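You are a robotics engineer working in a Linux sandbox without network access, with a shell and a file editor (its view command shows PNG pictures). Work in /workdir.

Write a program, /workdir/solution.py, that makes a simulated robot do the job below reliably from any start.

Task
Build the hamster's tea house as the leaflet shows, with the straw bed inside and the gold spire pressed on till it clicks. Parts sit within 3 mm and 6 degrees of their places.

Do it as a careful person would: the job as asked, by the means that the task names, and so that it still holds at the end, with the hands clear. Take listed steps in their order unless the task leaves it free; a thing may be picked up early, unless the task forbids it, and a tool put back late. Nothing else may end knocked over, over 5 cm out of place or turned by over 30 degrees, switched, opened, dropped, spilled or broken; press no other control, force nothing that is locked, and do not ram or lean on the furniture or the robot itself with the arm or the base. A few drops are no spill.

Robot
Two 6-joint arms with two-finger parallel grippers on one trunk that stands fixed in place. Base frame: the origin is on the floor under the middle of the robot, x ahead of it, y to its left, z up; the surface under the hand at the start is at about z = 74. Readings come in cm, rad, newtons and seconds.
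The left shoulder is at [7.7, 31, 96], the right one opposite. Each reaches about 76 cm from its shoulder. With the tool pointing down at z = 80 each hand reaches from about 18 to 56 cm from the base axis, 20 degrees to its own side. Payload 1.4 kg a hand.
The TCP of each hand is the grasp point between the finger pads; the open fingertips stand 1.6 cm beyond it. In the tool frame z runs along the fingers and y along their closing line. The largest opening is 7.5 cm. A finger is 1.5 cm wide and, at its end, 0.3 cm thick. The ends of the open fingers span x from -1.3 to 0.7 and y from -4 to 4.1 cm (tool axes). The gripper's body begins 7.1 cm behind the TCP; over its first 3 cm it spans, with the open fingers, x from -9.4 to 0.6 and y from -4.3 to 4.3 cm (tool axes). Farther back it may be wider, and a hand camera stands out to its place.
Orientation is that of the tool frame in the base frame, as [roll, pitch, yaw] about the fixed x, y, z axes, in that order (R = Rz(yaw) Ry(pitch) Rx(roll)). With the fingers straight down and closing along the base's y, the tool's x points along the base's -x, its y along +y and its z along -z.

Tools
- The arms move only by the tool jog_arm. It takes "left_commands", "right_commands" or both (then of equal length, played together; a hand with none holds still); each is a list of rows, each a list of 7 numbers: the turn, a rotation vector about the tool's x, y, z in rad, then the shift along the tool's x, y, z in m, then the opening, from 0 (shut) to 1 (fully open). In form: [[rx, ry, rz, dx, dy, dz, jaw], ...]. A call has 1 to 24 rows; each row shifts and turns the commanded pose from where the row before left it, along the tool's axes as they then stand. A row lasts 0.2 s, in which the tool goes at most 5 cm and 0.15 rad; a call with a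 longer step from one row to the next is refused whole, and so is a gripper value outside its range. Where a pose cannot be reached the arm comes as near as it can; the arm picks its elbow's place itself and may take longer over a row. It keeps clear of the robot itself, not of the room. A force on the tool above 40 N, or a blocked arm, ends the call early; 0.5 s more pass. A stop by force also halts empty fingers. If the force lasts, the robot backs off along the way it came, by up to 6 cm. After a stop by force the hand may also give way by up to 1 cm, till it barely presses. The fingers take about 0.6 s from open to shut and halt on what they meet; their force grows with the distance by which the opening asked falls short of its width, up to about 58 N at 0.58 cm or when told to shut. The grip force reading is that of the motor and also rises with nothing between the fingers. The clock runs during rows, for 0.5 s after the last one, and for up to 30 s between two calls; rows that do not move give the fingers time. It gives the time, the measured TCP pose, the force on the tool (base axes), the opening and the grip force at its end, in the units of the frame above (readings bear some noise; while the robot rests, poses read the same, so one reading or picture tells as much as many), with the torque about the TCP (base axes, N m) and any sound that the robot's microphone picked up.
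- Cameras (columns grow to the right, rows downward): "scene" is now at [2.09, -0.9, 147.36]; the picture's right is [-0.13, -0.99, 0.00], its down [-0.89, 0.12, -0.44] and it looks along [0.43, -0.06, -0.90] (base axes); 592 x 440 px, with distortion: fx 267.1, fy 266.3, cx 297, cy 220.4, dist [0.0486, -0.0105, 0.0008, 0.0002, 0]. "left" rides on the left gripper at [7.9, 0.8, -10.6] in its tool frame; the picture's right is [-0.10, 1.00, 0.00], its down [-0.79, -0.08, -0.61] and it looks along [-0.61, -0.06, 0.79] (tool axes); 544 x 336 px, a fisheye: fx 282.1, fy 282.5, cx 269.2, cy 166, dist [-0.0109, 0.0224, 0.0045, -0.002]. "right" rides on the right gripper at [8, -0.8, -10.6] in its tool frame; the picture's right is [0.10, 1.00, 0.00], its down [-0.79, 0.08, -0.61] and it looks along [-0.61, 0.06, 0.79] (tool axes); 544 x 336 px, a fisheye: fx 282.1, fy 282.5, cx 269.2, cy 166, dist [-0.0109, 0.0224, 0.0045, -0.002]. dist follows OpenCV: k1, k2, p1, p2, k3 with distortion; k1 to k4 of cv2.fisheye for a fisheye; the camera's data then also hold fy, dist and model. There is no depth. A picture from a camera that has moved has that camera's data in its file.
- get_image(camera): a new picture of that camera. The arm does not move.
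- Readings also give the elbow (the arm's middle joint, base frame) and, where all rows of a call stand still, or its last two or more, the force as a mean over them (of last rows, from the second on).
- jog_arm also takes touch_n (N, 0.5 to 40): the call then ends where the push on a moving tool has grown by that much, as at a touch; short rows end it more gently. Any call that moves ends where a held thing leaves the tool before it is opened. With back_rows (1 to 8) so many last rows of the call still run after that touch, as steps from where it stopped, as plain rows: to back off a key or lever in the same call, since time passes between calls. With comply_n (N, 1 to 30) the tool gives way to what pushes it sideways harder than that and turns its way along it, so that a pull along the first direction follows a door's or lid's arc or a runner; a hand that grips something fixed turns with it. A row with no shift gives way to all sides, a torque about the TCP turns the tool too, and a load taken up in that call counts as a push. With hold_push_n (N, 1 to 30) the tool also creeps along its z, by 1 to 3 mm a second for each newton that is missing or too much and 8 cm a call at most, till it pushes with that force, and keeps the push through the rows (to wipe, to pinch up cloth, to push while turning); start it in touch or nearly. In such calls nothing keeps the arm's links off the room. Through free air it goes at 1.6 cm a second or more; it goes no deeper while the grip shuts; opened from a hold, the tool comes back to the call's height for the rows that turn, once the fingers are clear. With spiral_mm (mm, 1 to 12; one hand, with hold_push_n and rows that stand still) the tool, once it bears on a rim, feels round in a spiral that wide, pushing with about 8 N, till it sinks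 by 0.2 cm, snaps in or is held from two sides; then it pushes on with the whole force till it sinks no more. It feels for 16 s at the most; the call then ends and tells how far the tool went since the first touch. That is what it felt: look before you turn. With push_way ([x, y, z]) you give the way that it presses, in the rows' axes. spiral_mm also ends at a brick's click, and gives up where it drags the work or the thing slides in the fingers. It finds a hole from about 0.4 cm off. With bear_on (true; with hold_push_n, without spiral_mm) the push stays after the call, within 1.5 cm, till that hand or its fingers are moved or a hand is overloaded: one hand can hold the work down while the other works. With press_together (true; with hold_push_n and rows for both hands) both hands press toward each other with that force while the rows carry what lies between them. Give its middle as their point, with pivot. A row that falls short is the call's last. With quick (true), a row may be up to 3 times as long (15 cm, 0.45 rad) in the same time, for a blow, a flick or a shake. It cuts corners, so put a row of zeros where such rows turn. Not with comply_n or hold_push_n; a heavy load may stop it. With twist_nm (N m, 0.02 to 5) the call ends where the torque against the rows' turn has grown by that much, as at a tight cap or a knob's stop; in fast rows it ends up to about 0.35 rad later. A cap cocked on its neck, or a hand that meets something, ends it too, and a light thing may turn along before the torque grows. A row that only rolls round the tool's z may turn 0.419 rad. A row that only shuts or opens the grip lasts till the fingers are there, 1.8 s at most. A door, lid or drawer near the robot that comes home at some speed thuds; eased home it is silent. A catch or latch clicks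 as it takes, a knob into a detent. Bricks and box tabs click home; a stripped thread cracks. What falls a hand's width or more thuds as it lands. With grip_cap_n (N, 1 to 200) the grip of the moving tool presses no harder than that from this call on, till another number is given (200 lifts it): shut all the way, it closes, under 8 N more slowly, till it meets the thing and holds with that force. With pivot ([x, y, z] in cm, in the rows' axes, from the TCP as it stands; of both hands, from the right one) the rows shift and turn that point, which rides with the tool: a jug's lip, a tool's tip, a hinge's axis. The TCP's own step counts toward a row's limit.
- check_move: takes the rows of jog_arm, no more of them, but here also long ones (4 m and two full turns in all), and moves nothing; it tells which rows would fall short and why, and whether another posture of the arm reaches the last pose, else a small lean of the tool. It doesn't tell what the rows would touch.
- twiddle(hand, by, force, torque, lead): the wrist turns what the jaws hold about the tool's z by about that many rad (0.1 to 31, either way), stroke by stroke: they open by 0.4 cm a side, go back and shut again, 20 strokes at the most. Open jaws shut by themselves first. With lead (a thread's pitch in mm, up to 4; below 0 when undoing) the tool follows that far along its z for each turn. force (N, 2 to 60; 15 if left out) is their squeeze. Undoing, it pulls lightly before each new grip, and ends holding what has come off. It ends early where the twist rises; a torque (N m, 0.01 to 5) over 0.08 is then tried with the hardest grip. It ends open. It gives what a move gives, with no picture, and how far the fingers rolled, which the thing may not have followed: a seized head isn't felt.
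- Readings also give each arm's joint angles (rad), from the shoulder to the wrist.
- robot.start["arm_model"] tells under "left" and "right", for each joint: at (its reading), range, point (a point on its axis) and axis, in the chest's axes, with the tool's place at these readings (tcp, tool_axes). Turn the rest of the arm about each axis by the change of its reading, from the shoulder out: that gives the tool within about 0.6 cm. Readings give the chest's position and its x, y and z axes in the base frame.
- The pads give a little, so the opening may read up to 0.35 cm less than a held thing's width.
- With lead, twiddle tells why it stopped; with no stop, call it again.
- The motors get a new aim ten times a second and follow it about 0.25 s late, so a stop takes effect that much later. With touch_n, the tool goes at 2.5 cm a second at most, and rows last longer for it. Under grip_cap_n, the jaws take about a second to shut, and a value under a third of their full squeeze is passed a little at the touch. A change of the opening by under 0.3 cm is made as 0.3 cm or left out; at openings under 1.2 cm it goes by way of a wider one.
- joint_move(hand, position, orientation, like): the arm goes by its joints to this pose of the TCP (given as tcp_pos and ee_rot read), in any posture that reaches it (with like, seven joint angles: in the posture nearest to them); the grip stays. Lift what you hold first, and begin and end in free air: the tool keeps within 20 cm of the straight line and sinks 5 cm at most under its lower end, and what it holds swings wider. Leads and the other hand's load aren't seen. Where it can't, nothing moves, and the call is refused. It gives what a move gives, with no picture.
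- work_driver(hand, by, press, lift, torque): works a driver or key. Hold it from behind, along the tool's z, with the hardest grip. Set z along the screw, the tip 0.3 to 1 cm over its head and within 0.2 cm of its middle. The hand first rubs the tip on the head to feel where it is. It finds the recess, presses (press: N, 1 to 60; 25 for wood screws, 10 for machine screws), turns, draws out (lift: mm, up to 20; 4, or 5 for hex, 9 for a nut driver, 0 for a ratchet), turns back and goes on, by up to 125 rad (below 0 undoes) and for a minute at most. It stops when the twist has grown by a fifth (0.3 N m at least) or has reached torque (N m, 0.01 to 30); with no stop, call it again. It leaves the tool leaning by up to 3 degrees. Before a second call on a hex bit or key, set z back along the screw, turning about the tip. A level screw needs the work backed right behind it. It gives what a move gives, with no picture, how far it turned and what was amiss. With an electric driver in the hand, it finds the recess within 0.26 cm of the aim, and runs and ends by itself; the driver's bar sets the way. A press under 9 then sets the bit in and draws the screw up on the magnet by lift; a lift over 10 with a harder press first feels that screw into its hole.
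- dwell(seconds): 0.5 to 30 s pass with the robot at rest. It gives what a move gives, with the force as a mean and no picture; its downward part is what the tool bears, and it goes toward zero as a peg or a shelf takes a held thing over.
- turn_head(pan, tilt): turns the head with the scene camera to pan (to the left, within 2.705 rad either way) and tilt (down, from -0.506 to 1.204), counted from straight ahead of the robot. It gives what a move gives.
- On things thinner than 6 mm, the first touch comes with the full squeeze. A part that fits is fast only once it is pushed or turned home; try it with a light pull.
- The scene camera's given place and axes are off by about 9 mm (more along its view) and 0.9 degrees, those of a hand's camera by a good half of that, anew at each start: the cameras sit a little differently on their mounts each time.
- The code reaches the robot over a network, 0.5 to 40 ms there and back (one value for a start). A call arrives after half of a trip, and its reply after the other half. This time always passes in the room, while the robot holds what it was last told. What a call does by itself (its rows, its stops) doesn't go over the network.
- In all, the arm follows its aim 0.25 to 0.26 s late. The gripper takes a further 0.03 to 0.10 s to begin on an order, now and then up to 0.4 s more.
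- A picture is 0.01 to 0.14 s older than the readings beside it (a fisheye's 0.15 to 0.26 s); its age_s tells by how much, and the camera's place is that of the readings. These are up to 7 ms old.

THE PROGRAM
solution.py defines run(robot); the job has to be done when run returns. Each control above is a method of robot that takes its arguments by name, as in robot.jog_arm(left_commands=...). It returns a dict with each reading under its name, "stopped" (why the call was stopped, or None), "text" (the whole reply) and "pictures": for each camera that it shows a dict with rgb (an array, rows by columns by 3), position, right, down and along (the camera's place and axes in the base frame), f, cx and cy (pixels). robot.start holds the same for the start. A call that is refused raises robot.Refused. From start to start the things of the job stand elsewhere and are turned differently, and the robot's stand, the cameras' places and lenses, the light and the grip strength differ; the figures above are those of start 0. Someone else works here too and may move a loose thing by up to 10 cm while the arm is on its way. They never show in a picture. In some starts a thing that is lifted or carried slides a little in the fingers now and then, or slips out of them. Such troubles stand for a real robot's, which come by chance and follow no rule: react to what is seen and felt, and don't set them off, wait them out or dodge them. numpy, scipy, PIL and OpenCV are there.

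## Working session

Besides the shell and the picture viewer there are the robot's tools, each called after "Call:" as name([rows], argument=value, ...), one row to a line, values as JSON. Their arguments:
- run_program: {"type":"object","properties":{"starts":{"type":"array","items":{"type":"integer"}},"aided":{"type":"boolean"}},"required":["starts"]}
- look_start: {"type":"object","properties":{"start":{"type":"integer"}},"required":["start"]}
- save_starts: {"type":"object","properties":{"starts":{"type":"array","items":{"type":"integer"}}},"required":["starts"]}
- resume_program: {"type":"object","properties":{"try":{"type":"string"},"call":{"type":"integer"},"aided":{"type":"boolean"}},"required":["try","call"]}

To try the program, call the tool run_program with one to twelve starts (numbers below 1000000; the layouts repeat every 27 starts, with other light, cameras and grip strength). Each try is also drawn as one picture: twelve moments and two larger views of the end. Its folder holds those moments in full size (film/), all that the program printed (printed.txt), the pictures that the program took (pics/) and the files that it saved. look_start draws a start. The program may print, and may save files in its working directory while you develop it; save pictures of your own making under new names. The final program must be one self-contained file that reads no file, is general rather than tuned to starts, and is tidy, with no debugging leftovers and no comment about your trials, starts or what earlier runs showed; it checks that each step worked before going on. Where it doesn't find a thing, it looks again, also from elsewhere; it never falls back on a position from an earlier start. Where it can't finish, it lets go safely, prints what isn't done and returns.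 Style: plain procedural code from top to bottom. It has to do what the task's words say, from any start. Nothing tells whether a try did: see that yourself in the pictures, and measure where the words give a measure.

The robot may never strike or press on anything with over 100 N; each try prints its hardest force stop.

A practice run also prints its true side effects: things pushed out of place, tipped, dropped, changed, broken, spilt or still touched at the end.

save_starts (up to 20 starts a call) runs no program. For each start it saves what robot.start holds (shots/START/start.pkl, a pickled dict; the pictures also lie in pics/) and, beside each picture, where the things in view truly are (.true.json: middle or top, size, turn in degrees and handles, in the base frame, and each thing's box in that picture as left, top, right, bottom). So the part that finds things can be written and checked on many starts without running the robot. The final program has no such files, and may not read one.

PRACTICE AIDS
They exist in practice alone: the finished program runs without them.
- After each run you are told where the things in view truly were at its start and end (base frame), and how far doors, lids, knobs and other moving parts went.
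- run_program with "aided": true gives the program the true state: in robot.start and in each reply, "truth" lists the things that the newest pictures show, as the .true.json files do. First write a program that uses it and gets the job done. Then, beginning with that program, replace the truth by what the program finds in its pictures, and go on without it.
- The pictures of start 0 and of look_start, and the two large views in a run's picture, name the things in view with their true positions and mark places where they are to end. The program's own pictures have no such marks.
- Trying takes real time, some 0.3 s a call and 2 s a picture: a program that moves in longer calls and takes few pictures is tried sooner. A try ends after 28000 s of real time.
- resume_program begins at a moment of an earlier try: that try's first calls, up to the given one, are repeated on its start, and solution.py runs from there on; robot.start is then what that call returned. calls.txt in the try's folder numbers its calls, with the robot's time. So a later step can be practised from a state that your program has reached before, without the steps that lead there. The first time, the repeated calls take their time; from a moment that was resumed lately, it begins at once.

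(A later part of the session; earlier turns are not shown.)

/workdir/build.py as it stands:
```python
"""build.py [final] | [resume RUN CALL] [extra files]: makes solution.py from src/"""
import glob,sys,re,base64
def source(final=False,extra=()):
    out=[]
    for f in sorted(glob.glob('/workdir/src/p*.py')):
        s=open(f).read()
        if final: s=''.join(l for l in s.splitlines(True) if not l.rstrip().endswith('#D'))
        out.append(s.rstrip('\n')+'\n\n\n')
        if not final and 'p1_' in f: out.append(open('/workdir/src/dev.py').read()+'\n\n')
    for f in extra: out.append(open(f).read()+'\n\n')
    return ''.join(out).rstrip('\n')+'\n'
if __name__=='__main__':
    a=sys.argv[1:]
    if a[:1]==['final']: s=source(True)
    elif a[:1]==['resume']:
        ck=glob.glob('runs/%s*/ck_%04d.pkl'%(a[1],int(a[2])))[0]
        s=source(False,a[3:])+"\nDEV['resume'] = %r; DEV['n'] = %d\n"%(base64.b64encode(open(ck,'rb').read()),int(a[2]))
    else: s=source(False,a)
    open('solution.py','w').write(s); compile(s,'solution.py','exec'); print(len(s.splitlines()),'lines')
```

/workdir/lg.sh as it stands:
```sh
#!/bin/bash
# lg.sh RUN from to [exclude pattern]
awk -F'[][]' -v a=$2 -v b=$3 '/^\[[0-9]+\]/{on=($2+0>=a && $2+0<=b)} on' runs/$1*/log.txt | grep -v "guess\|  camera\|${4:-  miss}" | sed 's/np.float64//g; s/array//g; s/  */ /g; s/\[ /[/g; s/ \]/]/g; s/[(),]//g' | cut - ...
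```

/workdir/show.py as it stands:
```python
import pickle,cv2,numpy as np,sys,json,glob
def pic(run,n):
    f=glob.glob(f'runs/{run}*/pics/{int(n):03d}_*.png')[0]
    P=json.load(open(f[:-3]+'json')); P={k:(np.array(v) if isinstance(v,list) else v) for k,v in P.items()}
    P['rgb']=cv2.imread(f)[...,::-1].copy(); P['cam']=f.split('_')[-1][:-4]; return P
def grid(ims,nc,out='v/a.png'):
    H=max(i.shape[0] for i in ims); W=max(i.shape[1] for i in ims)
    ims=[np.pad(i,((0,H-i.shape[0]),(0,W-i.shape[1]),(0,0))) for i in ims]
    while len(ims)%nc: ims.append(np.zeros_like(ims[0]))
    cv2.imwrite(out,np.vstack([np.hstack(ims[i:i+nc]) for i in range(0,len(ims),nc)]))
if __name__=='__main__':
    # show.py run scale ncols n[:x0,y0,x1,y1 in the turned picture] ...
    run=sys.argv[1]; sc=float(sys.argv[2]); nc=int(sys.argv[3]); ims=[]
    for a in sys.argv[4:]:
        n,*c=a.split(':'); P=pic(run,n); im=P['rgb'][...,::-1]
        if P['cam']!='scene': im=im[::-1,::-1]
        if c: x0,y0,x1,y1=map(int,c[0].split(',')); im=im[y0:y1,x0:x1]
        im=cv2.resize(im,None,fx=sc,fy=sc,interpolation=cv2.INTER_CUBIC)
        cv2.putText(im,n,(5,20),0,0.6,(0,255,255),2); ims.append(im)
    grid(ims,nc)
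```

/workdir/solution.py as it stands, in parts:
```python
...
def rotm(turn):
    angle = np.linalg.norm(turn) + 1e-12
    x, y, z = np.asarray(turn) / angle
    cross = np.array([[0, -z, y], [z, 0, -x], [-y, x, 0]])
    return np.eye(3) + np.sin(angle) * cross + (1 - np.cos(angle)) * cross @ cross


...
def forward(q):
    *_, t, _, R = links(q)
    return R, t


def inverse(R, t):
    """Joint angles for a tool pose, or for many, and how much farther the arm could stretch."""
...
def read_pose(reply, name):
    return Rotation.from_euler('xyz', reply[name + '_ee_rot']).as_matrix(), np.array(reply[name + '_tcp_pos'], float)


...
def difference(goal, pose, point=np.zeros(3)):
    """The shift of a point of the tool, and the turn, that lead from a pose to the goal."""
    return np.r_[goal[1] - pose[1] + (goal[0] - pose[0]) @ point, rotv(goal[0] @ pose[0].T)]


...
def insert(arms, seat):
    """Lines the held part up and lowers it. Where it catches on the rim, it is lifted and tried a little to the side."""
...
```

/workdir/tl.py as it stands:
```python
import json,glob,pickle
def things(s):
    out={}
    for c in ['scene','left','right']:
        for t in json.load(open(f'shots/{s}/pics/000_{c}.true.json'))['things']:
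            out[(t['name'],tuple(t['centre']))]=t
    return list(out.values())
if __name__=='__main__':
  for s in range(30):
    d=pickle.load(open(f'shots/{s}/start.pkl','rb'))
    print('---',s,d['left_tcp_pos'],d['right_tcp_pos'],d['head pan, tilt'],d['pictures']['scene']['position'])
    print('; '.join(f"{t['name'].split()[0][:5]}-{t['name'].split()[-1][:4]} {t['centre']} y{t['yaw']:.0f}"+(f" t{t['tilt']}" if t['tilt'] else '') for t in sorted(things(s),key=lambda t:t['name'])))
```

```bash
cd /workdir; cat off.py | head -120; cat > /tmp/m.py <<'E'
import sys,pickle,glob,numpy as np
sys.path.insert(0,'/workdir')
import solution as s
np.set_printoptions(precision=1,suppress=True,linewidth=200)
d=glob.glob('/workdir/runs/'+sys.argv[1]+'*')[0]; a,b=int(sys.argv[2]),int(sys.argv[3]); hand=sys.argv[4]
rec=pickle.load(open(d+'/rec.pkl','rb'))
foot=np.array([6,30*(1 if hand=='left' else -1),96.]); last=None; aim=None
for n,name,k,r in rec:
    if isinstance(r,str) or hand+'_tcp_pos' not in r: continue
    R,t=s.read_pose(r,hand); q=s.inverse(R,t-foot)[0]
    cmd=[]
    if name=='joint_move' and k['hand']==hand:
        aim=(s.Rotation.from_euler('xyz',k['orientation']).as_matrix(),np.array(k['position'])-foot)
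    if name=='jog_arm' and hand+'_commands' in k and aim is not None:
        for row in k[hand+'_commands']:
            aim=(aim[0]@s.rotm(row[:3]),aim[1]+aim[0]@np.array(row[3:6])*100); cmd.append(s.inverse(*aim)[0])
    if a<=n<=b and last is not None and name!='get_image':
        print(n,name[:4],len(cmd),'cmd',((cmd[0]-last)*1e3).round() if cmd else '','dq',((q-last)*1e3).round(1),'q',np.array2string(q,precision=2) if n==a else '')
    last=q
E
python3 /tmp/m.py 017_start36 716 790 right; ./lg.sh 017_start36 716 790 "widen\|miss\|lower\|part\|line up" 150
```

```text
import sys,pickle,glob,json,time
import build
exec(compile(build.source(),'sol','exec'))
from show import grid
cv2.setNumThreads(1)
DEV['dir']='/workdir/v'; DEV['snaps']=False
class Start:
    class Refused(Exception): pass
    def __init__(s,n): s.start=pickle.load(open(f'shots/{n}/start.pkl','rb'))
from tl import things as truth_things
def floor_of(s):
    T=truth_things(s)
    for t in T:
        if 'floor' in t['name']: return t['centre'][:2]
    for t in T:
        if 'doorway' in t['name']: return [round(t['centre'][0]+.8,1),round(t['centre'][1]-21.5,1)]
    for t in T:
        if 'paper' in t['name']: return [round(t['centre'][0]-5.2,1),round(t['centre'][1]-30,1)]
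    p=[t['centre'] for t in T if 'railing' in t['name']]
    return [round(max(c[0] for c in p)+2.5,1),round(p[0][1]+32.5,1)]
NAMES=dict(bed='straw',wide_roof='wide',storey='storey',top_roof='pointed',spire='spire')
def true_of(s,key):
    F=np.r_[floor_of(s),75.7]
    for t in truth_things(s):
        if NAMES[key] in t['name']: return np.array(t['centre'])-F,t['yaw'],t['tilt']
class Diverged(Exception): pass
def rundir(run): return glob.glob(f'/workdir/runs/{run}*')[0]
def load_rec(run):
    d=rundir(run); rec=pickle.load(open(d+'/rec.pkl','rb'))
    files=sorted(glob.glob(d+'/pics/*.png'),key=lambda f:int(f.split('/')[-1].split('_')[0]))
    first=[f for f in files if f.split('/')[-1].startswith('000_')]; rest_=[f for f in files if f not in first]; k=0
    for n,name,kw,r in rec:
        if isinstance(r,dict):
            for c,p in r['pictures'].items():
                if name=='start': p['file']=([f for f in first if c in f.split('/')[-1]] or [None])[0]
                elif k<len(rest_):
                    while k<len(rest_)-1 and not (c in rest_[k].split('/')[-1] and np.allclose(json.load(open(rest_[k][:-3]+'json'))['position'],p['position'])): k+=1
                    p['file']=rest_[k]; k+=1
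    return {n:(name,kw,r) for n,name,kw,r in rec}
def with_rgb(r):
    r=dict(r); r['pictures']={c:dict(p,rgb=cv2.imread(p['file'])[...,::-1].copy()) for c,p in r['pictures'].items() if p.get('file')}; return r
class Replay:
    class Refused(Exception): pass
    def __init__(s,run,n=0):
        s.rec=load_rec(run); s.start=with_rgb(s.rec[min(s.rec)][2]); DEV['n']=n
    def __getattr__(s,name):
        def call(**k):
            DEV['n']+=1
            if DEV['n'] not in s.rec or s.rec[DEV['n']][0]!=name: raise Diverged(DEV['n'],name)
            r=s.rec[DEV['n']][2]
            if isinstance(r,str): raise s.Refused(r)
            return with_rgb(r)
        return call
def restore(run,n):
    S.clear(); S.update(loads(open(rundir(run)+'/ck_%04d.pkl'%n,'rb').read())); S['robot']=Replay(run,n); return S['robot']
def view_at(n):
    """the picture of call n on the present state's camera"""
    r=with_rgb(S['robot'].rec[n][2]); c,p=list(r['pictures'].items())[0]
    return make_view(p,c,S['scene'] if c=='scene' else S['arms'][c=='right']['eye'])
import types
def replay(run,n,stop,fn):
    """replays fn from checkpoint n; gives (views,lines) of the snap at call `stop`"""
    restore(run,n); got={}
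    class Done(Exception): pass
    def sn(views,lines,label=''):
        if DEV['n']>=stop: got.update(views=views,lines=lines); raise Done
    g=globals(); old=g['snap']; g['snap']=sn
    try: fn()
    except Done: pass
    g['snap']=old
    return got['views'],got['lines']
def wire(im,view,things,sc,col=(0,255,255)):
    for th in things:
        R,t=world(th); m=th['model']
        for a,b in m['points'][m['edges']]:
            p=(project(view,np.linspace(a,b,6)@R.T+t)+.5)*sc-.5
            if view['lens']['model']=='fisheye': p=np.array(im.shape[1::-1])-1-p
            cv2.polylines(im,[np.round(p*16).astype('i4')],False,col,1,cv2.LINE_AA,4)
    return im
def nextstep(): install(*steps()[S['next']])
def pts(make,g): return np.vstack([c for c,_ in make(g)])
def bundle(G,jobs,free,keys,reach=4,sig=.3,spacing=3):
    allth={id(t):t for j in jobs for t in j[1]}.values()
    L=gather(jobs,free,reach,spacing); cols=np.zeros((len(L['job']),len(keys))); cache={}
    for j,(v,things,wanted) in enumerate(jobs):
        for k,th in enumerate(things):
            m=(L['job']==j)&(L['number']==k)
            if not m.any() or 'make' not in th: continue
            if id(th['make']) not in cache:
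                p0=pts(th['make'],G); cache[id(th['make'])]=[(pts(th['make'],{**G,key:G[key]+.01})-p0)/.01 for key in keys]
            e=th['model']['edges'][L['edge'][m]]; s=L['share'][m][:,None]; R=world(th)[0]
            for c,d in enumerate(cache[id(th['make'])]):
                if not d.any(): continue
                D=(d[e[:,0]]*(1-s)+d[e[:,1]]*s)@R.T
                cols[m,c]=((project(v,L['point'][m]+1e-3*D)-L['pixel'][m])*L['normal'][m]).sum(1)*1e3*sig
    L['slopes']=np.hstack([L['slopes'],cols])
    start=np.concatenate([t['step'] for t in free]+[np.zeros(len(keys))])
    step,firm=settle(L,start,np.zeros_like(start),(reach/2,reach/3,reach/3,reach/4))
    for k,t in enumerate(free): set_step(t,(start+step)[6*k:6*k+6])
    sd=np.sqrt(np.diag(np.linalg.inv(firm)))[6*len(free):]*sig
    for c,key in enumerate(keys): G[key]+=step[6*len(free)+c]*sig
    remake(G,allth)
    print('met',L['met'][L['clear']].mean().round(3),'rms',L['miss'][L['met']].std().round(3),' '.join('%s=%.2f(%.2f)'%(k,G[k],e) for k,e in zip(keys,sd)))
    return L
def remake(G,things):
    sh={}
    for th in things:
        if 'make' in th:
            if id(th['make']) not in sh: sh[id(th['make'])]=shape(th['make'](G))
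            th['model']=sh[id(th['make'])]
def collect(run,n,stop,fn=None):
    """replays from checkpoint n; gives frozen (n, views, things) of each look up to call `stop`"""
    restore(run,n); got=[]
    class Done(Exception): pass
    def sn(views,lines,label=''):
        th=[dict(node(*world(t),t['model']),kind=t.get('kind'),fixed=t.get('fixed'),held=t['parent'] is not None) for t in sights()]
        got.append((DEV['n'],[dict(node(*world(v)),lens=v['lens'],rgb=v['rgb'].astype('f2')) for v in views],th))
        if DEV['n']>=stop: raise Done
    g=globals(); old=g['snap']; g['snap']=sn
    try: (fn or nextstep)()
716 jog_ 6 cmd [  3.  -4.  38. -35.   1.  -0.] dq [  -0.3  -30.9  109.7 -115.5    8.8   14. ] q [ 0.31  0.86  1.14  0.85 -0.03 -0.29]
717 jog_ 2 cmd [ -0.   0.  -0.   0. -37.  -0.] dq [  1.   -0.   -4.2   1.2 -11.   -1.5] q 
718 jog_ 2 cmd [-0.  0. -0.  0. 39. -0.] dq [  0.1   0.4 -13.4   7.5   8.6   3.1] q 
719 jog_ 2 cmd [-0. 54. -0.  0.  0. -0.] dq [ -0.1  17.6 -17.5  12.5  -0.6  -2. ] q 
720 jog_ 6 cmd [  2. -52.  55. -46.  -2. -20.] dq [  0.1 -22.8  48.2 -35.7  -3.1 -11.7] q 
721 jog_ 2 cmd [ -0. -66.  -0.  25. -26.  -0.] dq [ 0.3 -0.9 -1.1  6.4 -4.  -0.6] q 
722 jog_ 3 cmd [-0.  0. -0.  0.  0. -0.] dq [-0.5 -0.7  2.1 -1.4  0.2  0.5] q 
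725 jog_ 2 cmd [ -0.   0.  -0. -60.   0.  -0.] dq [-0.4  2.2 -5.4 -2.2 -0.1 -1. ] q 
726 jog_ 3 cmd [-0.  0. -0.  0.  0. -0.] dq [ 0.4 -0.8 -9.9  7.5 -0.1 -0. ] q 
729 jog_ 2 cmd [-35.  44.  -0.  24.  53.  36.] dq [-6.2  3.6 -6.4 16.8 13.   2.5] q 
730 jog_ 2 cmd [ -0.  51.  -0. -66.   0.  38.] dq [ 0.1  6.7 -5.8 -3.6 -0.4  5. ] q 
731 jog_ 2 cmd [-0. 46. -0. 17.  0. -0.] dq [ -0.3   6.2 -22.8  16.6   0.1   0.3] q 
732 jog_ 2 cmd [-0. 57. -0. 22.  0. -0.] dq [  0.2  15.7 -13.7  15.6   0.7   0.1] q 
733 jog_ 3 cmd [-0.  0. -0.  0.  0. -0.] dq [ 0.8  2.3 -7.2  3.  -0.8 -0.6] q 
736 jog_ 2 cmd [-0.  0. -0. 17. 32. -0.] dq [ -0.3  -0.1 -10.4   8.6   2.7   0.4] q 
737 jog_ 2 cmd [-0. 41. -0. 17.  0. -0.] dq [-0.   2.  -1.3  6.5  0.7  1.3] q 
738 jog_ 3 cmd [-0.  0. -0.  0.  0. -0.] dq [-0.4  0.1 -0.2  0.1 -0.4 -1.5] q 
741 jog_ 2 cmd [ -0.  39.  -0.  20. -25.  -0.] dq [ 0.8 -0.6 -9.5  7.1 -3.7  1.5] q 
742 jog_ 2 cmd [-0. 43. -0. 27.  0. -0.] dq [ 0.3  0.  -1.8  7.2 -0.5 -0.7] q 
743 jog_ 2 cmd [-0. 45. -0. 18. 32. -0.] dq [ 0.1  7.2 -5.8 10.7  1.9  0.1] q 
744 jog_ 2 cmd [ -0.  42.  -0. -66.  29.  -0.] dq [ 0.2  2.  -2.7 -8.4  2.1 -0.6] q 
745 jog_ 2 cmd [ -0.  42.  -0.  21. -24.  -0.] dq [ 0.4  1.4 -2.3  9.6 -4.4  0.2] q 
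746 jog_ 2 cmd [ -0.  44.  -0. -60.  33.  -0.] dq [  0.1  -0.8   1.4 -11.2   3.7  -0.5] q 
747 jog_ 2 cmd [-0. 48. -0. 28.  0. -0.] dq [ 0.6 -0.4  1.   4.7 -0.   1.1] q 
748 jog_ 3 cmd [-0.  0. -0.  0.  0. -0.] dq [ 0.2  0.  -0.8  0.8 -0.1 -0.2] q 
751 jog_ 4 cmd [  1.  -4. -16.  18.  -1.  -0.] dq [-0.   0.8 -2.1  3.2  0.6 -0.1] q 
752 jog_ 3 cmd [-0.  0. -0.  0.  0. -0.] dq [-0.4  0.3  0.2 -0.6  0.1  0.4] q 
755 jog_ 5 cmd [  1. -46.  43. -38.  -0.  -1.] dq [ -5.7 -27.9  50.9 -42.1   7.3   0. ] q 
756 jog_ 3 cmd [-0.  0. -0.  0.  0. -0.] dq [ 0.2  0.1 -0.5  0.5 -0.1 -0.2] q 
759 jog_ 2 cmd [ -0.  56.  -0. -64.   0.  -0.] dq [ 0.8 11.5 -5.3  1.   0.5  0.6] q 
760 jog_ 2 cmd [ -0.   0.  -0. -66.   0.  -0.] dq [ 0.2  0.2 -0.4 -7.1 -0.5 -0.6] q 
761 jog_ 3 cmd [-0.  0. -0.  0.  0. -0.] dq [ 0.2  0.1 -0.5  0.5 -0.1 -0.2] q 
764 jog_ 2 cmd [-0.  0. -0. 22.  0. -0.] dq [ 0.5  0.4 -0.7 10.  -1.1 -0.3] q 
765 jog_ 2 cmd [ -0.   0.  -0. -63.   0.  -0.] dq [-0.6 -1.3  1.4 -5.4  0.3  0. ] q 
766 jog_ 3 cmd [-0.  0. -0.  0.  0. -0.] dq [ 0.6  0.7 -1.2  4.  -1.2 -0.8] q 
769 jog_ 2 cmd [ -0.   0.  -0. -64. -22.  -0.] dq [-0.2  0.4 -2.1 -5.  -1.7  1.7] q 
770 jog_ 3 cmd [-0.  0. -0.  0.  0. -0.] dq [-0.7 -0.6  1.4  1.2  0.8  0.5] q 
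773 jog_ 2 cmd [-0. 40. -0. 24.  0. -0.] dq [ 0.4 -0.6 -1.   6.7  0.4 -0.8] q 
774 jog_ 2 cmd [-0. 46. -0.  0.  0. -0.] dq [ 0.4  5.3 -4.9  4.  -1.1 -1.7] q 
775 jog_ 2 cmd [-0. 42. -0.  0.  0. -0.] dq [0. 0. 0. 0. 0. 0.] q 
776 jog_ 2 cmd [-0. 44. -0.  0.  0. -0.] dq [-0.1  0.5 -0.9  0.4  0.   0.1] q 
777 jog_ 2 cmd [-0. 46. -0.  0.  0. -0.] dq [ 0.3 -0.3  0.6 -0.3 -0.1 -0.2] q 
778 jog_ 2 cmd [-0. 49. -0.  0.  0. -0.] dq [ 0.8  5.4 -0.9 -1.  -0.7  0.9] q 
779 jog_ 2 cmd [ -0.  47.  -0. -61.  33.  -0.] dq [ -0.4   8.2 -12.4  -0.1   4.    0.6] q 
780 jog_ 2 cmd [-0. 43. -0. 25.  0. -0.] dq [  0.4   8.9 -14.7  18.8  -1.4  -1.4] q 
781 jog_ 2 cmd [-0. 38. -0.  0.  0. -0.] dq [ -0.8  -0.8 -13.6   4.6   1.4   1.5] q 
782 jog_ 2 cmd [-0. 42. -0. 31.  0. -0.] dq [ -1.8   4.1 -12.   17.    0.9   0. ] q 
783 jog_ 2 cmd [ -0.  40.  -0.  19. -26.  -0.] dq [  0.7  11.5 -24.1  17.2  -4.8   0. ] q 
784 jog_ 2 cmd [-0. 35. -0. 25. 32. -0.] dq [  0.6   2.7 -12.5  12.5   4.8  -0.9] q 
785 jog_ 2 cmd [ -0. -76.  53. -73. -19.  -0.] dq [ -0.5  -0.6  -0.2 -11.5  -0.5   1.4] q 
786 jog_ 2 cmd [ -0. -80.  57. -68. -19.  -0.] dq [ 0.7 -2.4  4.7 -5.8 -2.3 -0.3] q 
787 jog_ 2 cmd [ -0. -84.  62. -68. -17.  -0.] dq [ -0.4 -10.5   2.7  -7.9  -0.   -0.2] q 
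788 jog_ 3 cmd [-0.  0. -0.  0.  0. -0.] dq [-1.1 -1.  -7.6  4.2  0.8  0.5] q 
[716] right follow 3 dq [2. 15. -13. 7. 3. 8.] t [5.85 -5.26 8.55]
[720] right follow 3 dq [0. 9. -9. 3. 3. -1.] t [5.89 -5.28 8.46]
[724] look ['right' 0.84 [-0.07 0.02 0.12 -0.  -0.08 -0.11] 'left' 0.84 [0.01 -0.01 0.02 -0.05 -0.03 -0.01]]
[728] look ['right' 0.86 [0.13 0.06 0.15 0.07 -0.35 -0.01] 'left' 0.85 [0.  -0.01 0.  -0.01 0.01 0.]]
[735] look ['right' 0.86 [-0.09 -0.07 -0.22 -0.12 0.35 0.04] 'left' 0.86 [-0.01 -0.01 0.01 0.  -0.  -0.01]]
[740] look ['right' 0.85 [-0.  0.02 -0.  0.04 0.  -0.02] 'left' 0.85 [0.  -0.  0.02 0.01 -0.  0.]]
[750] look ['right' 0.84 [-0.07 0.06 -0.02 0.06 0.12 0.07] 'left' 0.85 [-0.01 -0.01 0.  0.01 0.  -0.01]]
[751] right follow 1 dq [-0. 2. 9. -8. 1. 0.] t [5.85 -5.29 9.05]
[754] look ['right' 0.85 [0.05 0.02 0.02 0.01 -0.1  0.] 'left' 0.86 [0.  0.01 -0.  0.01 0.02 0.01]]
[755] right follow 2 dq [0. 4. -2. -0. 3. 0.] t [5.88 -5.33 8.97]
[758] look ['right' 0.85 [0.01 -0.09 0.11 -0.03 -0.07 -0.05] 'left' 0.87 [0.  -0.  0.  -0.01 0.  -0.]]
[763] look ['right' 0.87 [0.03 0.01 -0.09 -0.05 0.03 -0.03] 'left' 0.86 [-0.  -0.  0.  -0.01 -0.  -0.]]
[768] look ['right' 0.86 [-0.05 0.02 0.  -0.  0.09 0.03] 'left' 0.86 [0.  -0.  0.01 -0.01 -0.02 0.]]
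[772] look ['right' 0.86 [0.02 0.01 -0.02 -0.03 -0.05 -0.01] 'left' 0.85 [-0.01 -0.  -0.  0.01 0.  -0.]]
[790] look ['right' 0.85 [0.05 0.04 0.25 0.12 -0.3  0.13] 'left' 0.86 [-0.  0.01 -0.  0.06 0.02 0.02]]
```

```bash
cd /workdir; cat > /tmp/m2.py <<'E'
import sys,pickle,glob,numpy as np
sys.path.insert(0,'/workdir')
import solution as s
np.set_printoptions(precision=2,suppress=True,linewidth=200)
d=glob.glob('/workdir/runs/'+sys.argv[1]+'*')[0]; hand=sys.argv[2]; every=int(sys.argv[3])
rec=pickle.load(open(d+'/rec.pkl','rb'))
foot=np.array([6,30*(1 if hand=='left' else -1),96.]); last=None; aim=None; rows=0; cnt=0
for n,name,k,r in rec:
    if isinstance(r,str) or hand+'_tcp_pos' not in r: continue
    R,t=s.read_pose(r,hand); q=s.inverse(R,t-foot)[0]
    cmd=[]
    if name=='joint_move' and k['hand']==hand:
        aim=(s.Rotation.from_euler('xyz',k['orientation']).as_matrix(),np.array(k['position'])-foot); print(n,'anchor')
    if name=='jog_arm' and hand+'_commands' in k and aim is not None:
        for row in k[hand+'_commands']:
            aim=(aim[0]@s.rotm(row[:3]),aim[1]+aim[0]@np.array(row[3:6])*100); cmd.append(s.inverse(*aim)[0]); rows+=1
        if len(cmd)==3 and np.abs(cmd[0]-last).max()<1e-4:
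            cnt+=1
            if cnt%every==0:
                F=np.array(r[hand+'_contact_force']); T=np.array(r[hand+'_wrist_torque'])*100
                J=np.array([s.difference(s.forward(q+1e-5*a),s.forward(q)) for a in np.eye(6)])*1e5
                tau=J@np.r_[F,T]
                print(n,rows,'F',F,'T',T/100,'cmd-q mrad',(-tau/s.STIFFNESS*1e3-(cmd[-1]-q)*1e3).round(),'q',q)
    last=q
E
python3 /tmp/m2.py 017_start36 right 3; python3 /tmp/m2.py 017_start36 left 5
```

```text
4 anchor
26 82 F [ 0.   0.1 -0.2] T [-0.01 -0.03 -0.01] cmd-q mrad [ 0. -0.  0.  4.  1.  1.] q [ 0.34  0.47  1.69  1.07  0.05 -0.08]
46 177 F [-0.6 -0.3 -0.4] T [ 0.    0.   -0.02] cmd-q mrad [ -1.  -3.  -4. -16.  -5.   1.] q [ 1.03  0.7   1.67  0.27 -0.18 -0.39]
75 310 F [-0.3  0.6  0.2] T [ 0.03 -0.02 -0.01] cmd-q mrad [-2.  2.  3. 13. -8.  5.] q [ 1.02  0.65  1.64  0.33 -0.16 -0.37]
94 390 F [0.3 0.5 0.1] T [ 0.02 -0.02  0.02] cmd-q mrad [ 3.  2.  4. 17. -1. -1.] q [ 1.03  0.7   1.67  0.27 -0.17 -0.39]
123 523 F [-1.  -0.9 -0.2] T [ 0.01 -0.05  0.  ] cmd-q mrad [ -1.  -3.  -6. -28.  -3.  -3.] q [ 1.02  0.7   1.67  0.27 -0.17 -0.38]
152 656 F [ 0.2 -0.1  0.4] T [ 0.01  0.03 -0.02] cmd-q mrad [2. 2. 2. 3. 2. 2.] q [ 1.02  0.65  1.65  0.33 -0.16 -0.38]
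171 736 F [-0.4  0.2 -0.4] T [-0.02  0.    0.  ] cmd-q mrad [-1. -1. -3. -6. -7.  0.] q [ 1.03  0.7   1.67  0.26 -0.17 -0.38]
200 869 F [ 0.6 -1.6 -0.7] T [ 0.03 -0.02  0.04] cmd-q mrad [  8.  -5.  -7. -26.  20. -11.] q [ 1.03  0.65  1.64  0.33 -0.16 -0.37]
219 949 F [-1.4 -2.6 -0.5] T [ 0.    0.02 -0.01] cmd-q mrad [  2.  -8. -16. -73.   2.  -5.] q [ 1.03  0.7   1.67  0.26 -0.16 -0.38]
248 1082 F [-1.1 -0.8 -1.1] T [0.05 0.   0.05] cmd-q mrad [ -3.  -9.  -8. -34. -14.  -2.] q [ 1.03  0.65  1.64  0.33 -0.16 -0.37]
267 1162 F [ 0.1 -1.1 -0.7] T [ 0.01 -0.02  0.03] cmd-q mrad [  4.  -6.  -5. -26.  12.  -8.] q [ 1.03  0.69  1.67  0.26 -0.17 -0.39]
296 1295 F [0.3 0.1 0.2] T [ 0.04 -0.01 -0.01] cmd-q mrad [ 2.  2.  2. 12.  2. -0.] q [ 1.02  0.65  1.63  0.34 -0.16 -0.37]
315 1375 F [ 0.1 -0.2  0. ] T [ 0.03  0.01 -0.03] cmd-q mrad [ 2.  0. -1. -0.  3.  3.] q [ 1.03  0.69  1.67  0.26 -0.17 -0.39]
344 1508 F [1.  1.9 1. ] T [0.01 0.01 0.01] cmd-q mrad [-1.  9. 13. 58. -5.  4.] q [ 1.02  0.65  1.65  0.33 -0.17 -0.37]
363 1588 F [0.4 1.3 0.4] T [-0.02  0.   -0.01] cmd-q mrad [-3.  4.  9. 30. -2.  6.] q [ 1.02  0.7   1.66  0.27 -0.16 -0.38]
392 1721 F [ 1.7  1.4 -0.1] T [ 0.01  0.03 -0.02] cmd-q mrad [ 4.  3.  9. 46.  9.  4.] q [ 1.02  0.65  1.64  0.33 -0.16 -0.37]
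411 1801 F [0.6 1.  0.8] T [ 0.    0.   -0.03] cmd-q mrad [ 0.  7.  8. 34.  0.  3.] q [ 1.02  0.7   1.67  0.26 -0.17 -0.39]
440 1934 F [-1.3  0.   0. ] T [ 0.   -0.02  0.  ] cmd-q mrad [ -7.  -2.  -2. -15. -16.   3.] q [ 1.01  0.66  1.64  0.34 -0.16 -0.37]
459 2014 F [-1.7 -2.7  0.1] T [ 0.02 -0.01  0.01] cmd-q mrad [  1.  -7. -12. -71.   0.  -6.] q [ 1.03  0.69  1.66  0.28 -0.17 -0.39]
488 2147 F [-2.  -1.3  0. ] T [ 0.03 -0.03  0.01] cmd-q mrad [ -6.  -3.  -9. -45. -16.  -0.] q [ 1.02  0.65  1.63  0.34 -0.16 -0.37]
507 2227 F [-1.3 -2.1 -0.7] T [ 0.   -0.02  0.  ] cmd-q mrad [ -1. -10. -11. -65.   4.  -4.] q [ 1.02  0.69  1.67  0.27 -0.17 -0.39]
536 2360 F [-0.9 -1.7  0.1] T [ 0.02  0.   -0.03] cmd-q mrad [  1.  -2.  -9. -41.   4.  -0.] q [ 1.02  0.65  1.64  0.33 -0.16 -0.37]
555 2440 F [-1.1 -0.3 -0.3] T [ 0.02 -0.02 -0.04] cmd-q mrad [ -4.  -3.  -6. -18. -10.   5.] q [ 1.02  0.69  1.67  0.27 -0.17 -0.38]
584 2522 F [-3.8 -2.  -0.8] T [ 0.03 -0.07 -0.02] cmd-q mrad [  0. -12. -22. -98.   3.  -6.] q [ 0.49  0.68  1.68  0.35 -0.17 -0.46]
604 2565 F [-2.9 -2.4 -1.6] T [ 0.07 -0.04  0.02] cmd-q mrad [  4. -15. -23. -89.   8.  -9.] q [ 0.51  0.66  1.7   0.32 -0.19 -0.46]
630 2618 F [-2.8 -1.7 -1.2] T [ 0.08 -0.06  0.  ] cmd-q mrad [  1. -10. -18. -75.  -1.  -4.] q [ 0.5   0.6   1.64  0.44 -0.2  -0.46]
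713 2743 F [-5.8 -3.1 -1.6] T [ 0.02 -0.06  0.02] cmd-q mrad [   6.  -16.  -29. -153.   17.  -15.] q [ 0.31  0.89  1.03  0.96 -0.04 -0.31]
733 2782 F [-5.9 -2.9 -0.5] T [ 0.03 -0.04  0.01] cmd-q mrad [   6.   -9.  -31. -151.   13.  -14.] q [ 0.31  0.89  1.08  0.89 -0.03 -0.3 ]
752 2813 F [-5.8 -2.5 -0.5] T [ 0.02 -0.06  0.  ] cmd-q mrad [   3.  -11.  -22. -148.    9.  -10.] q [ 0.31  0.9   1.04  0.93 -0.03 -0.3 ]
766 2835 F [-2.8 -1.6 -0.8] T [0.01 0.   0.02] cmd-q mrad [  4.  -9. -15. -74.   9. -10.] q [ 0.3   0.88  1.09  0.89 -0.02 -0.3 ]
792 2880 F [-6.8 -2.5 -1.8] T [ 0.01 -0.07  0.03] cmd-q mrad [   1.  -17.  -45. -162.    5.  -14.] q [ 0.31  0.92  0.99  0.94 -0.02 -0.3 ]
804 2898 F [-3.  -0.9 -1.9] T [ 0.03 -0.04 -0.01] cmd-q mrad [ -0. -14. -21. -74.   0.  -3.] q [ 0.31  0.89  1.05  0.92 -0.03 -0.3 ]
830 2941 F [-7.8 -2.2 -2. ] T [ 0.06 -0.07  0.  ] cmd-q mrad [  -3.  -21.  -48. -184.   -8.   -9.] q [ 0.31  0.93  0.9   1.01 -0.03 -0.3 ]
847 2975 F [-5.1 -1.7 -1.6] T [ 0.02 -0.05  0.01] cmd-q mrad [   0.  -16.  -36. -124.    2.   -8.] q [ 0.3   0.9   1.04  0.93 -0.02 -0.3 ]
868 3013 F [-7.2 -2.4 -2.1] T [ 0.03 -0.06  0.01] cmd-q mrad [   3.  -19.  -38. -176.   -0.  -10.] q [ 0.31  0.9   1.04  0.92 -0.03 -0.31]
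893 3060 F [-6.6 -2.7 -2.1] T [ 0.02 -0.08  0.01] cmd-q mrad [   3.  -21.  -38. -166.    9.  -13.] q [ 0.3   0.89  1.05  0.92 -0.04 -0.31]
917 3105 F [-7.6 -2.9 -1.4] T [ 0.   -0.06  0.01] cmd-q mrad [   2.  -20.  -40. -194.   10.  -13.] q [ 0.3   0.91  1.04  0.93 -0.02 -0.31]
935 3135 F [-4.9 -0.8  0.2] T [ 0.02 -0.04  0.01] cmd-q mrad [  -4.   -6.  -25. -113.  -15.   -7.] q [ 0.3   0.92  0.96  1.   -0.03 -0.31]
962 3184 F [-5.1 -2.7 -0.8] T [-0.01 -0.06  0.01] cmd-q mrad [   6.  -12.  -22. -134.   18.  -14.] q [ 0.32  0.92  1.02  0.94 -0.05 -0.32]
976 3209 F [-4.1 -1.8 -0.9] T [ 0.03 -0.06  0.05] cmd-q mrad [   2.   -9.  -21. -100.    5.  -13.] q [ 0.3   0.9   1.04  0.92 -0.02 -0.3 ]
1166 3359 F [-3.2 -3.7 -0.5] T [ 0.06 -0.01  0.  ] cmd-q mrad [ -2.  -7. -52. -98.  -7.  16.] q [0.89 1.01 0.78 1.01 0.28 0.66]
1197 3466 F [-2.9 -1.6 -1.5] T [-0.02 -0.01  0.  ] cmd-q mrad [  3.  -9. -18. -86.   8. -10.] q [ 0.37  0.48  1.48  0.77 -0.11 -0.35]
1219 3507 F [-5.1 -2.7 -2.2] T [ 0.06 -0.07 -0.02] cmd-q mrad [   4.  -13.  -30. -137.   10.   -8.] q [ 0.36  0.49  1.46  0.79 -0.1  -0.34]
1238 3536 F [-4.5 -1.2 -1.9] T [ 0.03 -0.06  0.04] cmd-q mrad [  -4.  -11.  -23. -112.   -8.   -7.] q [ 0.37  0.51  1.42  0.83 -0.09 -0.34]
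1251 3558 F [-3.5 -2.8 -0.8] T [ 0.04 -0.01  0.02] cmd-q mrad [   8.   -8.  -17. -104.   17.  -14.] q [ 0.37  0.49  1.47  0.78 -0.1  -0.34]
1271 3594 F [-1.8 -1.5 -0.5] T [0.01 0.   0.  ] cmd-q mrad [  5.  -4. -10. -55.  12.  -7.] q [ 0.36  0.49  1.46  0.79 -0.1  -0.34]
1301 3651 F [-4.4 -2.9 -2.4] T [ 0.04 -0.08  0.04] cmd-q mrad [   6.  -14.  -28. -127.   18.  -15.] q [ 0.37  0.48  1.46  0.78 -0.11 -0.34]
1338 3722 F [-2.1 -1.2 -1.7] T [ 0.04 -0.06  0.01] cmd-q mrad [  3.  -9. -14. -61.   4.  -4.] q [ 0.37  0.47  1.48  0.76 -0.12 -0.34]
1356 3751 F [-4.2 -2.3 -1.4] T [ 0.01 -0.04  0.  ] cmd-q mrad [   4.   -8.  -21. -117.   11.  -10.] q [ 0.37  0.49  1.43  0.81 -0.11 -0.35]
1 anchor
69 176 F [-0.4  0.6 -0.6] T [-0.05 -0.05  0.02] cmd-q mrad [-1. -2. -3. -5. -4. -0.] q [-0.6   0.54  1.53  1.13 -0.06  0.03]
146 396 F [-0.5  0.4 -1.4] T [ 0.   -0.02 -0.02] cmd-q mrad [ 0. -8. -3. -8. -4.  3.] q [-0.6   0.53  1.54  1.13 -0.06  0.04]
226 617 F [-0.7  0.6  0. ] T [-0.01 -0.03  0.01] cmd-q mrad [ -1.  -2.  -1. -20.  -3.   1.] q [-0.6   0.53  1.54  1.13 -0.06  0.04]
306 837 F [-1.   0.4 -1.3] T [-0.03 -0.03  0.01] cmd-q mrad [  1.  -6.  -6. -14.   3.  -1.] q [-0.6   0.53  1.53  1.14 -0.06  0.03]
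386 1057 F [ 0.7 -0.3 -1.3] T [-0.07  0.   -0.01] cmd-q mrad [-2. -4. -0. 30.  2.  3.] q [-0.6   0.54  1.53  1.14 -0.06  0.03]
466 1277 F [-1.   0.3 -1.3] T [-0.06 -0.03  0.01] cmd-q mrad [  1.  -5.  -7. -10.   7.  -1.] q [-0.6   0.54  1.52  1.14 -0.06  0.03]
546 1497 F [ 0.2 -0.1 -0.2] T [-0.05 -0.01  0.02] cmd-q mrad [-0. -0.  1. 10.  3. -1.] q [-0.6   0.53  1.54  1.13 -0.06  0.04]
674 1667 F [ 0.3 -0.3  0.2] T [-0.02 -0.01 -0.06] cmd-q mrad [ 2.  2.  2. 14.  3.  2.] q [-0.79  0.74  1.4   0.55  0.32  0.68]
1019 1843 F [-3.4  1.8 -0.2] T [-0.02 -0.04 -0.03] cmd-q mrad [ 10.  -6.  -9. -78.  31.  -8.] q [-0.78  0.96  0.95  0.66 -0.48 -0.71]
1046 1920 F [3.4 0.3 0.3] T [ 0.01  0.01 -0.06] cmd-q mrad [ -5.   5.  13.  76. -12.   8.] q [-0.19  0.74  1.31  0.51  0.05  0.11]
1096 2051 F [ 3.  -2.5  0.9] T [0.07 0.08 0.03] cmd-q mrad [  1.   7.  19.  85.   1. -10.] q [-0.67  1.04  0.91  0.7   0.26  0.57]
1134 2187 F [ 3.7 -3.2  1.3] T [0.   0.08 0.  ] cmd-q mrad [ -1.  16.  24. 119.   2. -15.] q [-0.75  0.82  1.23  0.72  0.22  0.68]
```

```bash
cd /workdir; cat > /tmp/m3.py <<'E'
import sys,pickle,glob,numpy as np
sys.path.insert(0,'/workdir')
import solution as s
np.set_printoptions(precision=2,suppress=True,linewidth=200)
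def series(run,hand,dr,dt):
    d=glob.glob('/workdir/runs/'+run+'*')[0]
    rec=pickle.load(open(d+'/rec.pkl','rb'))
    foot=np.array([6,30*(1 if hand=='left' else -1),96.]); last=None; aim=None; rows=0; out=[]
    for n,name,k,r in rec:
        if isinstance(r,str) or hand+'_tcp_pos' not in r: continue
        R,t=s.read_pose(r,hand); q=s.inverse(R,t-foot)[0]
        cmd=[]
        if name=='joint_move' and k['hand']==hand:
            aim=aim2=(s.Rotation.from_euler('xyz',k['orientation']).as_matrix(),np.array(k['position'])-foot)
        if name=='jog_arm' and hand+'_commands' in k and aim is not None:
            for row in k[hand+'_commands']:
                aim=(aim[0]@s.rotm(row[:3]),aim[1]+aim[0]@np.array(row[3:6])*100); cmd.append(s.inverse(*aim)[0]); rows+=1
                aim2=(aim2[0]@s.rotm(np.round(row[:3],dr)),aim2[1]+aim2[0]@np.round(row[3:6],dt)*100)
            if len(cmd)==3 and np.abs(cmd[0]-last).max()<1e-4:
                F=np.array(r[hand+'_contact_force']); T=np.array(r[hand+'_wrist_torque'])*100
                J=np.array([s.difference(s.forward(q+1e-5*a),s.forward(q)) for a in np.eye(6)])*1e5
                out.append((n,*(-(J@np.r_[F,T])),*(s.inverse(*aim2)[0]-q)*1e3,*(cmd[-1]-q)*1e3))
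        last=q
    return np.array(out)
for dr,dt in ((9,9),(4,4),(3,4),(9,4),(4,9),(3,9),(5,5),(4,5)):
    A=np.vstack([series(r,h,dr,dt) for r,h in (('017_start36','right'),('017_start36','left'),('017_start32','left'),('017_start30','right'))])
    print(dr,dt,[round(np.corrcoef(A[:,1+j],A[:,7+j])[0,1],2) for j in range(6)],A[:,7:13].std(0),A[:,1:7].std(0))
E
python3 /tmp/m3.py; python3 - <<'E'
import pickle
rec=pickle.load(open('/workdir/runs/017_start36/rec.pkl','rb'))
for n,name,k,r in rec:
    if n in (722,725): print(k); print(r['text']); print({a:b for a,b in r.items() if a not in ('text','pictures')})
E
head -c 1500 runs/017_start36/calls.txt; sed -n 720,726p runs/017_start36/calls.txt | cut -c1-400
```

```text
9 9 [np.float64(0.02), np.float64(-0.06), np.float64(-0.3), np.float64(0.25), np.float64(0.03), np.float64(-0.02)] [0.87 2.71 9.44 4.23 0.82 0.89] [ 25.3   68.31 106.67  86.16   9.03  12.75]
4 4 [np.float64(0.22), np.float64(-0.64), np.float64(0.64), np.float64(-0.49), np.float64(-0.14), np.float64(-0.01)] [ 2.05  8.58 12.35  9.14  1.53  2.68] [ 25.3   68.31 106.67  86.16   9.03  12.75]
3 4 [np.float64(0.05), np.float64(0.09), np.float64(-0.13), np.float64(-0.12), np.float64(0.03), np.float64(0.1)] [ 5.9   9.24 15.84 12.85  9.18  4.97] [ 25.3   68.31 106.67  86.16   9.03  12.75]
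9 4 [np.float64(0.22), np.float64(-0.65), np.float64(0.61), np.float64(-0.43), np.float64(-0.08), np.float64(0.12)] [ 1.76  7.85 11.12  8.57  1.05  1.92] [ 25.3   68.31 106.67  86.16   9.03  12.75]
4 9 [np.float64(0.08), np.float64(-0.19), np.float64(-0.22), np.float64(0.07), np.float64(-0.09), np.float64(-0.17)] [1.05 2.76 8.49 4.26 1.15 1.44] [ 25.3   68.31 106.67  86.16   9.03  12.75]
3 9 [np.float64(-0.02), np.float64(0.42), np.float64(-0.47), np.float64(0.21), np.float64(0.04), np.float64(0.05)] [ 5.27 13.12 23.62 13.05  9.47  6.07] [ 25.3   68.31 106.67  86.16   9.03  12.75]
5 5 [np.float64(0.02), np.float64(-0.01), np.float64(-0.34), np.float64(0.31), np.float64(0.02), np.float64(0.02)] [0.87 2.86 9.85 4.37 0.83 0.92] [ 25.3   68.31 106.67  86.16   9.03  12.75]
4 5 [np.float64(0.07), np.float64(-0.13), np.float64(-0.26), np.float64(0.14), np.float64(-0.08), np.float64(-0.15)] [1.11 2.95 8.87 4.28 1.17 1.43] [ 25.3   68.31 106.67  86.16   9.03  12.75]
{'right_commands': [[0.0049999962499960296, 0.00299545147097791, 0.0001651945369100159, 0.0007017737435626855, -0.0007615816625392121, -0.0007921533842188828, 0.0], [0.0, 0.0, 0.0, 0.0, 0.0, 0.0, 0.0], [0.0, 0.0, 0.0, 0.0, 0.0, 0.0, 0.0]]}
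t: 1469.6
left_tcp_pos: [48.19, 3.59, 96.42]
left_ee_rot: [3.08, 0.646, 1.743]
left_contact_force: [-0.1, 0.1, -0.7]
left_mean force: [-0.55, 0.01, -0.14]
left_wrist_torque: [-0.01, -0.03, -0.02]
left_finger_gap: 7.49
left_grip_force: 0.0
left_joint angles: [0.468, 0.572, 0.0, 1.21, 0.887, 1.108, -0.798]
left_elbow: [20.58, 22.69, 118.21]
right_tcp_pos: [53.25, -14.1, 84.47]
right_ee_rot: [3.089, 0.304, 3.135]
right_contact_force: [-4.7, -1.7, -1.4]
right_mean force: [-4.79, -2.08, -1.71]
right_wrist_torque: [0.0, -0.08, 0.03]
right_finger_gap: 1.75
right_grip_force: 31.7
right_joint angles: [0.312, 0.852, 0.0, 1.148, 0.838, 1.614, 0.305]
right_elbow: [26.8, -23.28, 113.38]
right joints allow a turn about the tool's z of: [1.745, -2.443]
chest position: [0.0, 0.01, 96.0]
chest axes: [[1.0, 0.0, 0.0], [0.0, 1.0, 0.0], [0.0, 0.0, 1.0]]
head pan, tilt: [-0.002, 1.052]
{'stopped': None, 't': 1469.6, 'left_tcp_pos': [48.19, 3.59, 96.42], 'left_ee_rot': [3.08, 0.646, 1.743], 'left_contact_force': [-0.1, 0.1, -0.7], 'left_mean force': [-0.55, 0.01, -0.14], 'left_wrist_torque': [-0.01, -0.03, -0.02], 'left_finger_gap': 7.49, 'left_grip_force': 0.0, 'left_joint angles': [0.468, 0.572, 0.0, 1.21, 0.887, 1.108, -0.798], 'left_elbow': [20.58, 22.69, 118.21], 'right_tcp_pos': [53.25, -14.1, 84.47], 'right_ee_rot': [3.089, 0.304, 3.135], 'right_contact_force': [-4.7, -1.7, -1.4], 'right_mean force': [-4.79, -2.08, -1.71], 'right_wrist_torque': [0.0, -0.08, 0.03], 'right_finger_gap': 1.75, 'right_grip_force': 31.7, 'right_joint angles': [0.312, 0.852, 0.0, 1.148, 0.838, 1.614, 0.305], 'right_elbow': [26.8, -23.28, 113.38], "right joints allow a turn about the tool's z of": [1.745, -2.443], 'chest position': [0.0, 0.01, 96.0], 'chest axes': [[1.0, 0.0, 0.0], [0.0, 1.0, 0.0], [0.0, 0.0,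 1.0]], 'head pan, tilt': [-0.002, 1.052]}
{'right_commands': [[-0.017920647684201898, -0.05700400135772495, 0.0026291709575494543, -0.013617860740167891, 0.004116395162154678, 0.002222096374558998, 0.0], [0.01792064768420207, 0.05700400135772545, -0.002629170957549418, 0.013616694493002224, -0.004416201168159532, -0.0029367252559505687, 0.0]]}
t: 1471.4
left_tcp_pos: [48.19, 3.59, 96.43]
left_ee_rot: [3.08, 0.646, 1.743]
left_contact_force: [0.1, -0.3, 0.3]
left_wrist_torque: [-0.02, -0.01, 0.01]
left_finger_gap: 7.49
left_grip_force: 0.1
left_joint angles: [0.468, 0.572, 0.0, 1.21, 0.887, 1.108, -0.798]
left_elbow: [20.58, 22.69, 118.21]
right_tcp_pos: [53.43, -14.06, 84.52]
right_ee_rot: [3.087, 0.309, 3.133]
right_contact_force: [-4.7, -1.9, -0.9]
right_wrist_torque: [0.02, -0.05, 0.02]
right_finger_gap: 1.75
right_grip_force: 31.7
right_joint angles: [0.312, 0.852, 0.0, 1.145, 0.834, 1.616, 0.305]
right_elbow: [26.8, -23.28, 113.38]
right joints allow a turn about the tool's z of: [1.745, -2.443]
chest position: [0.0, 0.01, 96.0]
chest axes: [[1.0, 0.0, 0.0], [0.0, 1.0, 0.0], [0.0, 0.0, 1.0]]
head pan, tilt: [-0.002, 1.052]
{'stopped': None, 't': 1471.4, 'left_tcp_pos': [48.19, 3.59, 96.43], 'left_ee_rot': [3.08, 0.646, 1.743], 'left_contact_force': [0.1, -0.3, 0.3], 'left_wrist_torque': [-0.02, -0.01, 0.01], 'left_finger_gap': 7.49, 'left_grip_force': 0.1, 'left_joint angles': [0.468, 0.572, 0.0, 1.21, 0.887, 1.108, -0.798], 'left_elbow': [20.58, 22.69, 118.21], 'right_tcp_pos': [53.43, -14.06, 84.52], 'right_ee_rot': [3.087, 0.309, 3.133], 'right_contact_force': [-4.7, -1.9, -0.9], 'right_wrist_torque': [0.02, -0.05, 0.02], 'right_finger_gap': 1.75, 'right_grip_force': 31.7, 'right_joint angles': [0.312, 0.852, 0.0, 1.145, 0.834, 1.616, 0.305], 'right_elbow': [26.8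, -23.28, 113.38], "right joints allow a turn about the tool's z of": [1.745, -2.443], 'chest position': [0.0, 0.01, 96.0], 'chest axes': [[1.0, 0.0, 0.0], [0.0, 1.0, 0.0], [0.0, 0.0, 1.0]], 'head pan, tilt': [-0.002, 1.052]}
1 0.8 s joint_move
2 2.3 s jog_arm
3 4.3 s jog_arm
4 5.0 s joint_move
5 6.5 s jog_arm
6 9.7 s jog_arm
7 10.8 s turn_head
8 11.8 s dwell
9 11.9 s get_image
10 12.2 s get_image
11 21.3 s jog_arm
12 22.4 s jog_arm
13 22.5 s get_image
14 23.7 s jog_arm
15 23.8 s get_image
16 29.4 s jog_arm
17 33.4 s jog_arm
18 34.6 s jog_arm
19 34.6 s get_image
20 35.9 s jog_arm
21 35.9 s get_image
22 40.4 s jog_arm
23 40.5 s get_image
24 44.9 s jog_arm
25 46.4 s jog_arm
26 47.6 s jog_arm
27 47.6 s get_image
28 56.9 s jog_arm
29 58.5 s jog_arm
30 59.6 s jog_arm
31 59.6 s get_image
32 67.7 s jog_arm
33 68.8 s jog_arm
34 68.8 s get_image
35 73.8 s jog_arm
36 75.3 s jog_arm
37 76.5 s jog_arm
38 76.5 s get_image
39 85.7 s jog_arm
40 91.2 s jog_arm
41 92.3 s jog_arm
42 93.8 s jog_arm
43 95.0 s jog_arm
44 95.0 s get_image
45 98.4 s jog_arm
46 99.6 s jog_arm
47 99.6 s get_image
48 106.4 s jog_arm
49 107.5 s jog_arm
50 107.5 s get_image
51 112.6 s jog_arm
52 114.2 s jog_arm
53 115.3 s jog_arm
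54 115.3 s get_image
55 124.5 s jog_arm
56 129.9 s jog_arm
57 131.0 s jog_arm
58 132.6 s jog_arm
59 133.7 s jog_arm
60 133.7 s get_image
61 136.2 s jog_arm
62 137.3 s jog_arm
63 137.3 s get_image
64 144.0 s jog_arm
65 145.1 s jog_arm
66 145.2 s get_image
67 150.1 s jog_arm
68 151.6 s jog_arm
69 152.8 s jog_arm
70 152.8 s get_image
71 161.7 s jog_arm
72 167.1 s jog_arm
73 168.2 s jog_arm
74 169.8 s jog_arm
75 170.9 s jog_arm
76 170.9 s get_image
77 173.3 s jog_arm
78 174.5 s jog_arm
79 174.5 s get_image
80 181.2 s jo720 1467.5 s jog_arm
721 1468.5 s jog_arm
722 1469.6 s jog_arm
723 1469.6 s get_image
724 1469.8 s get_image
725 1471.4 s jog_arm
726 1472.6 s jog_arm
```

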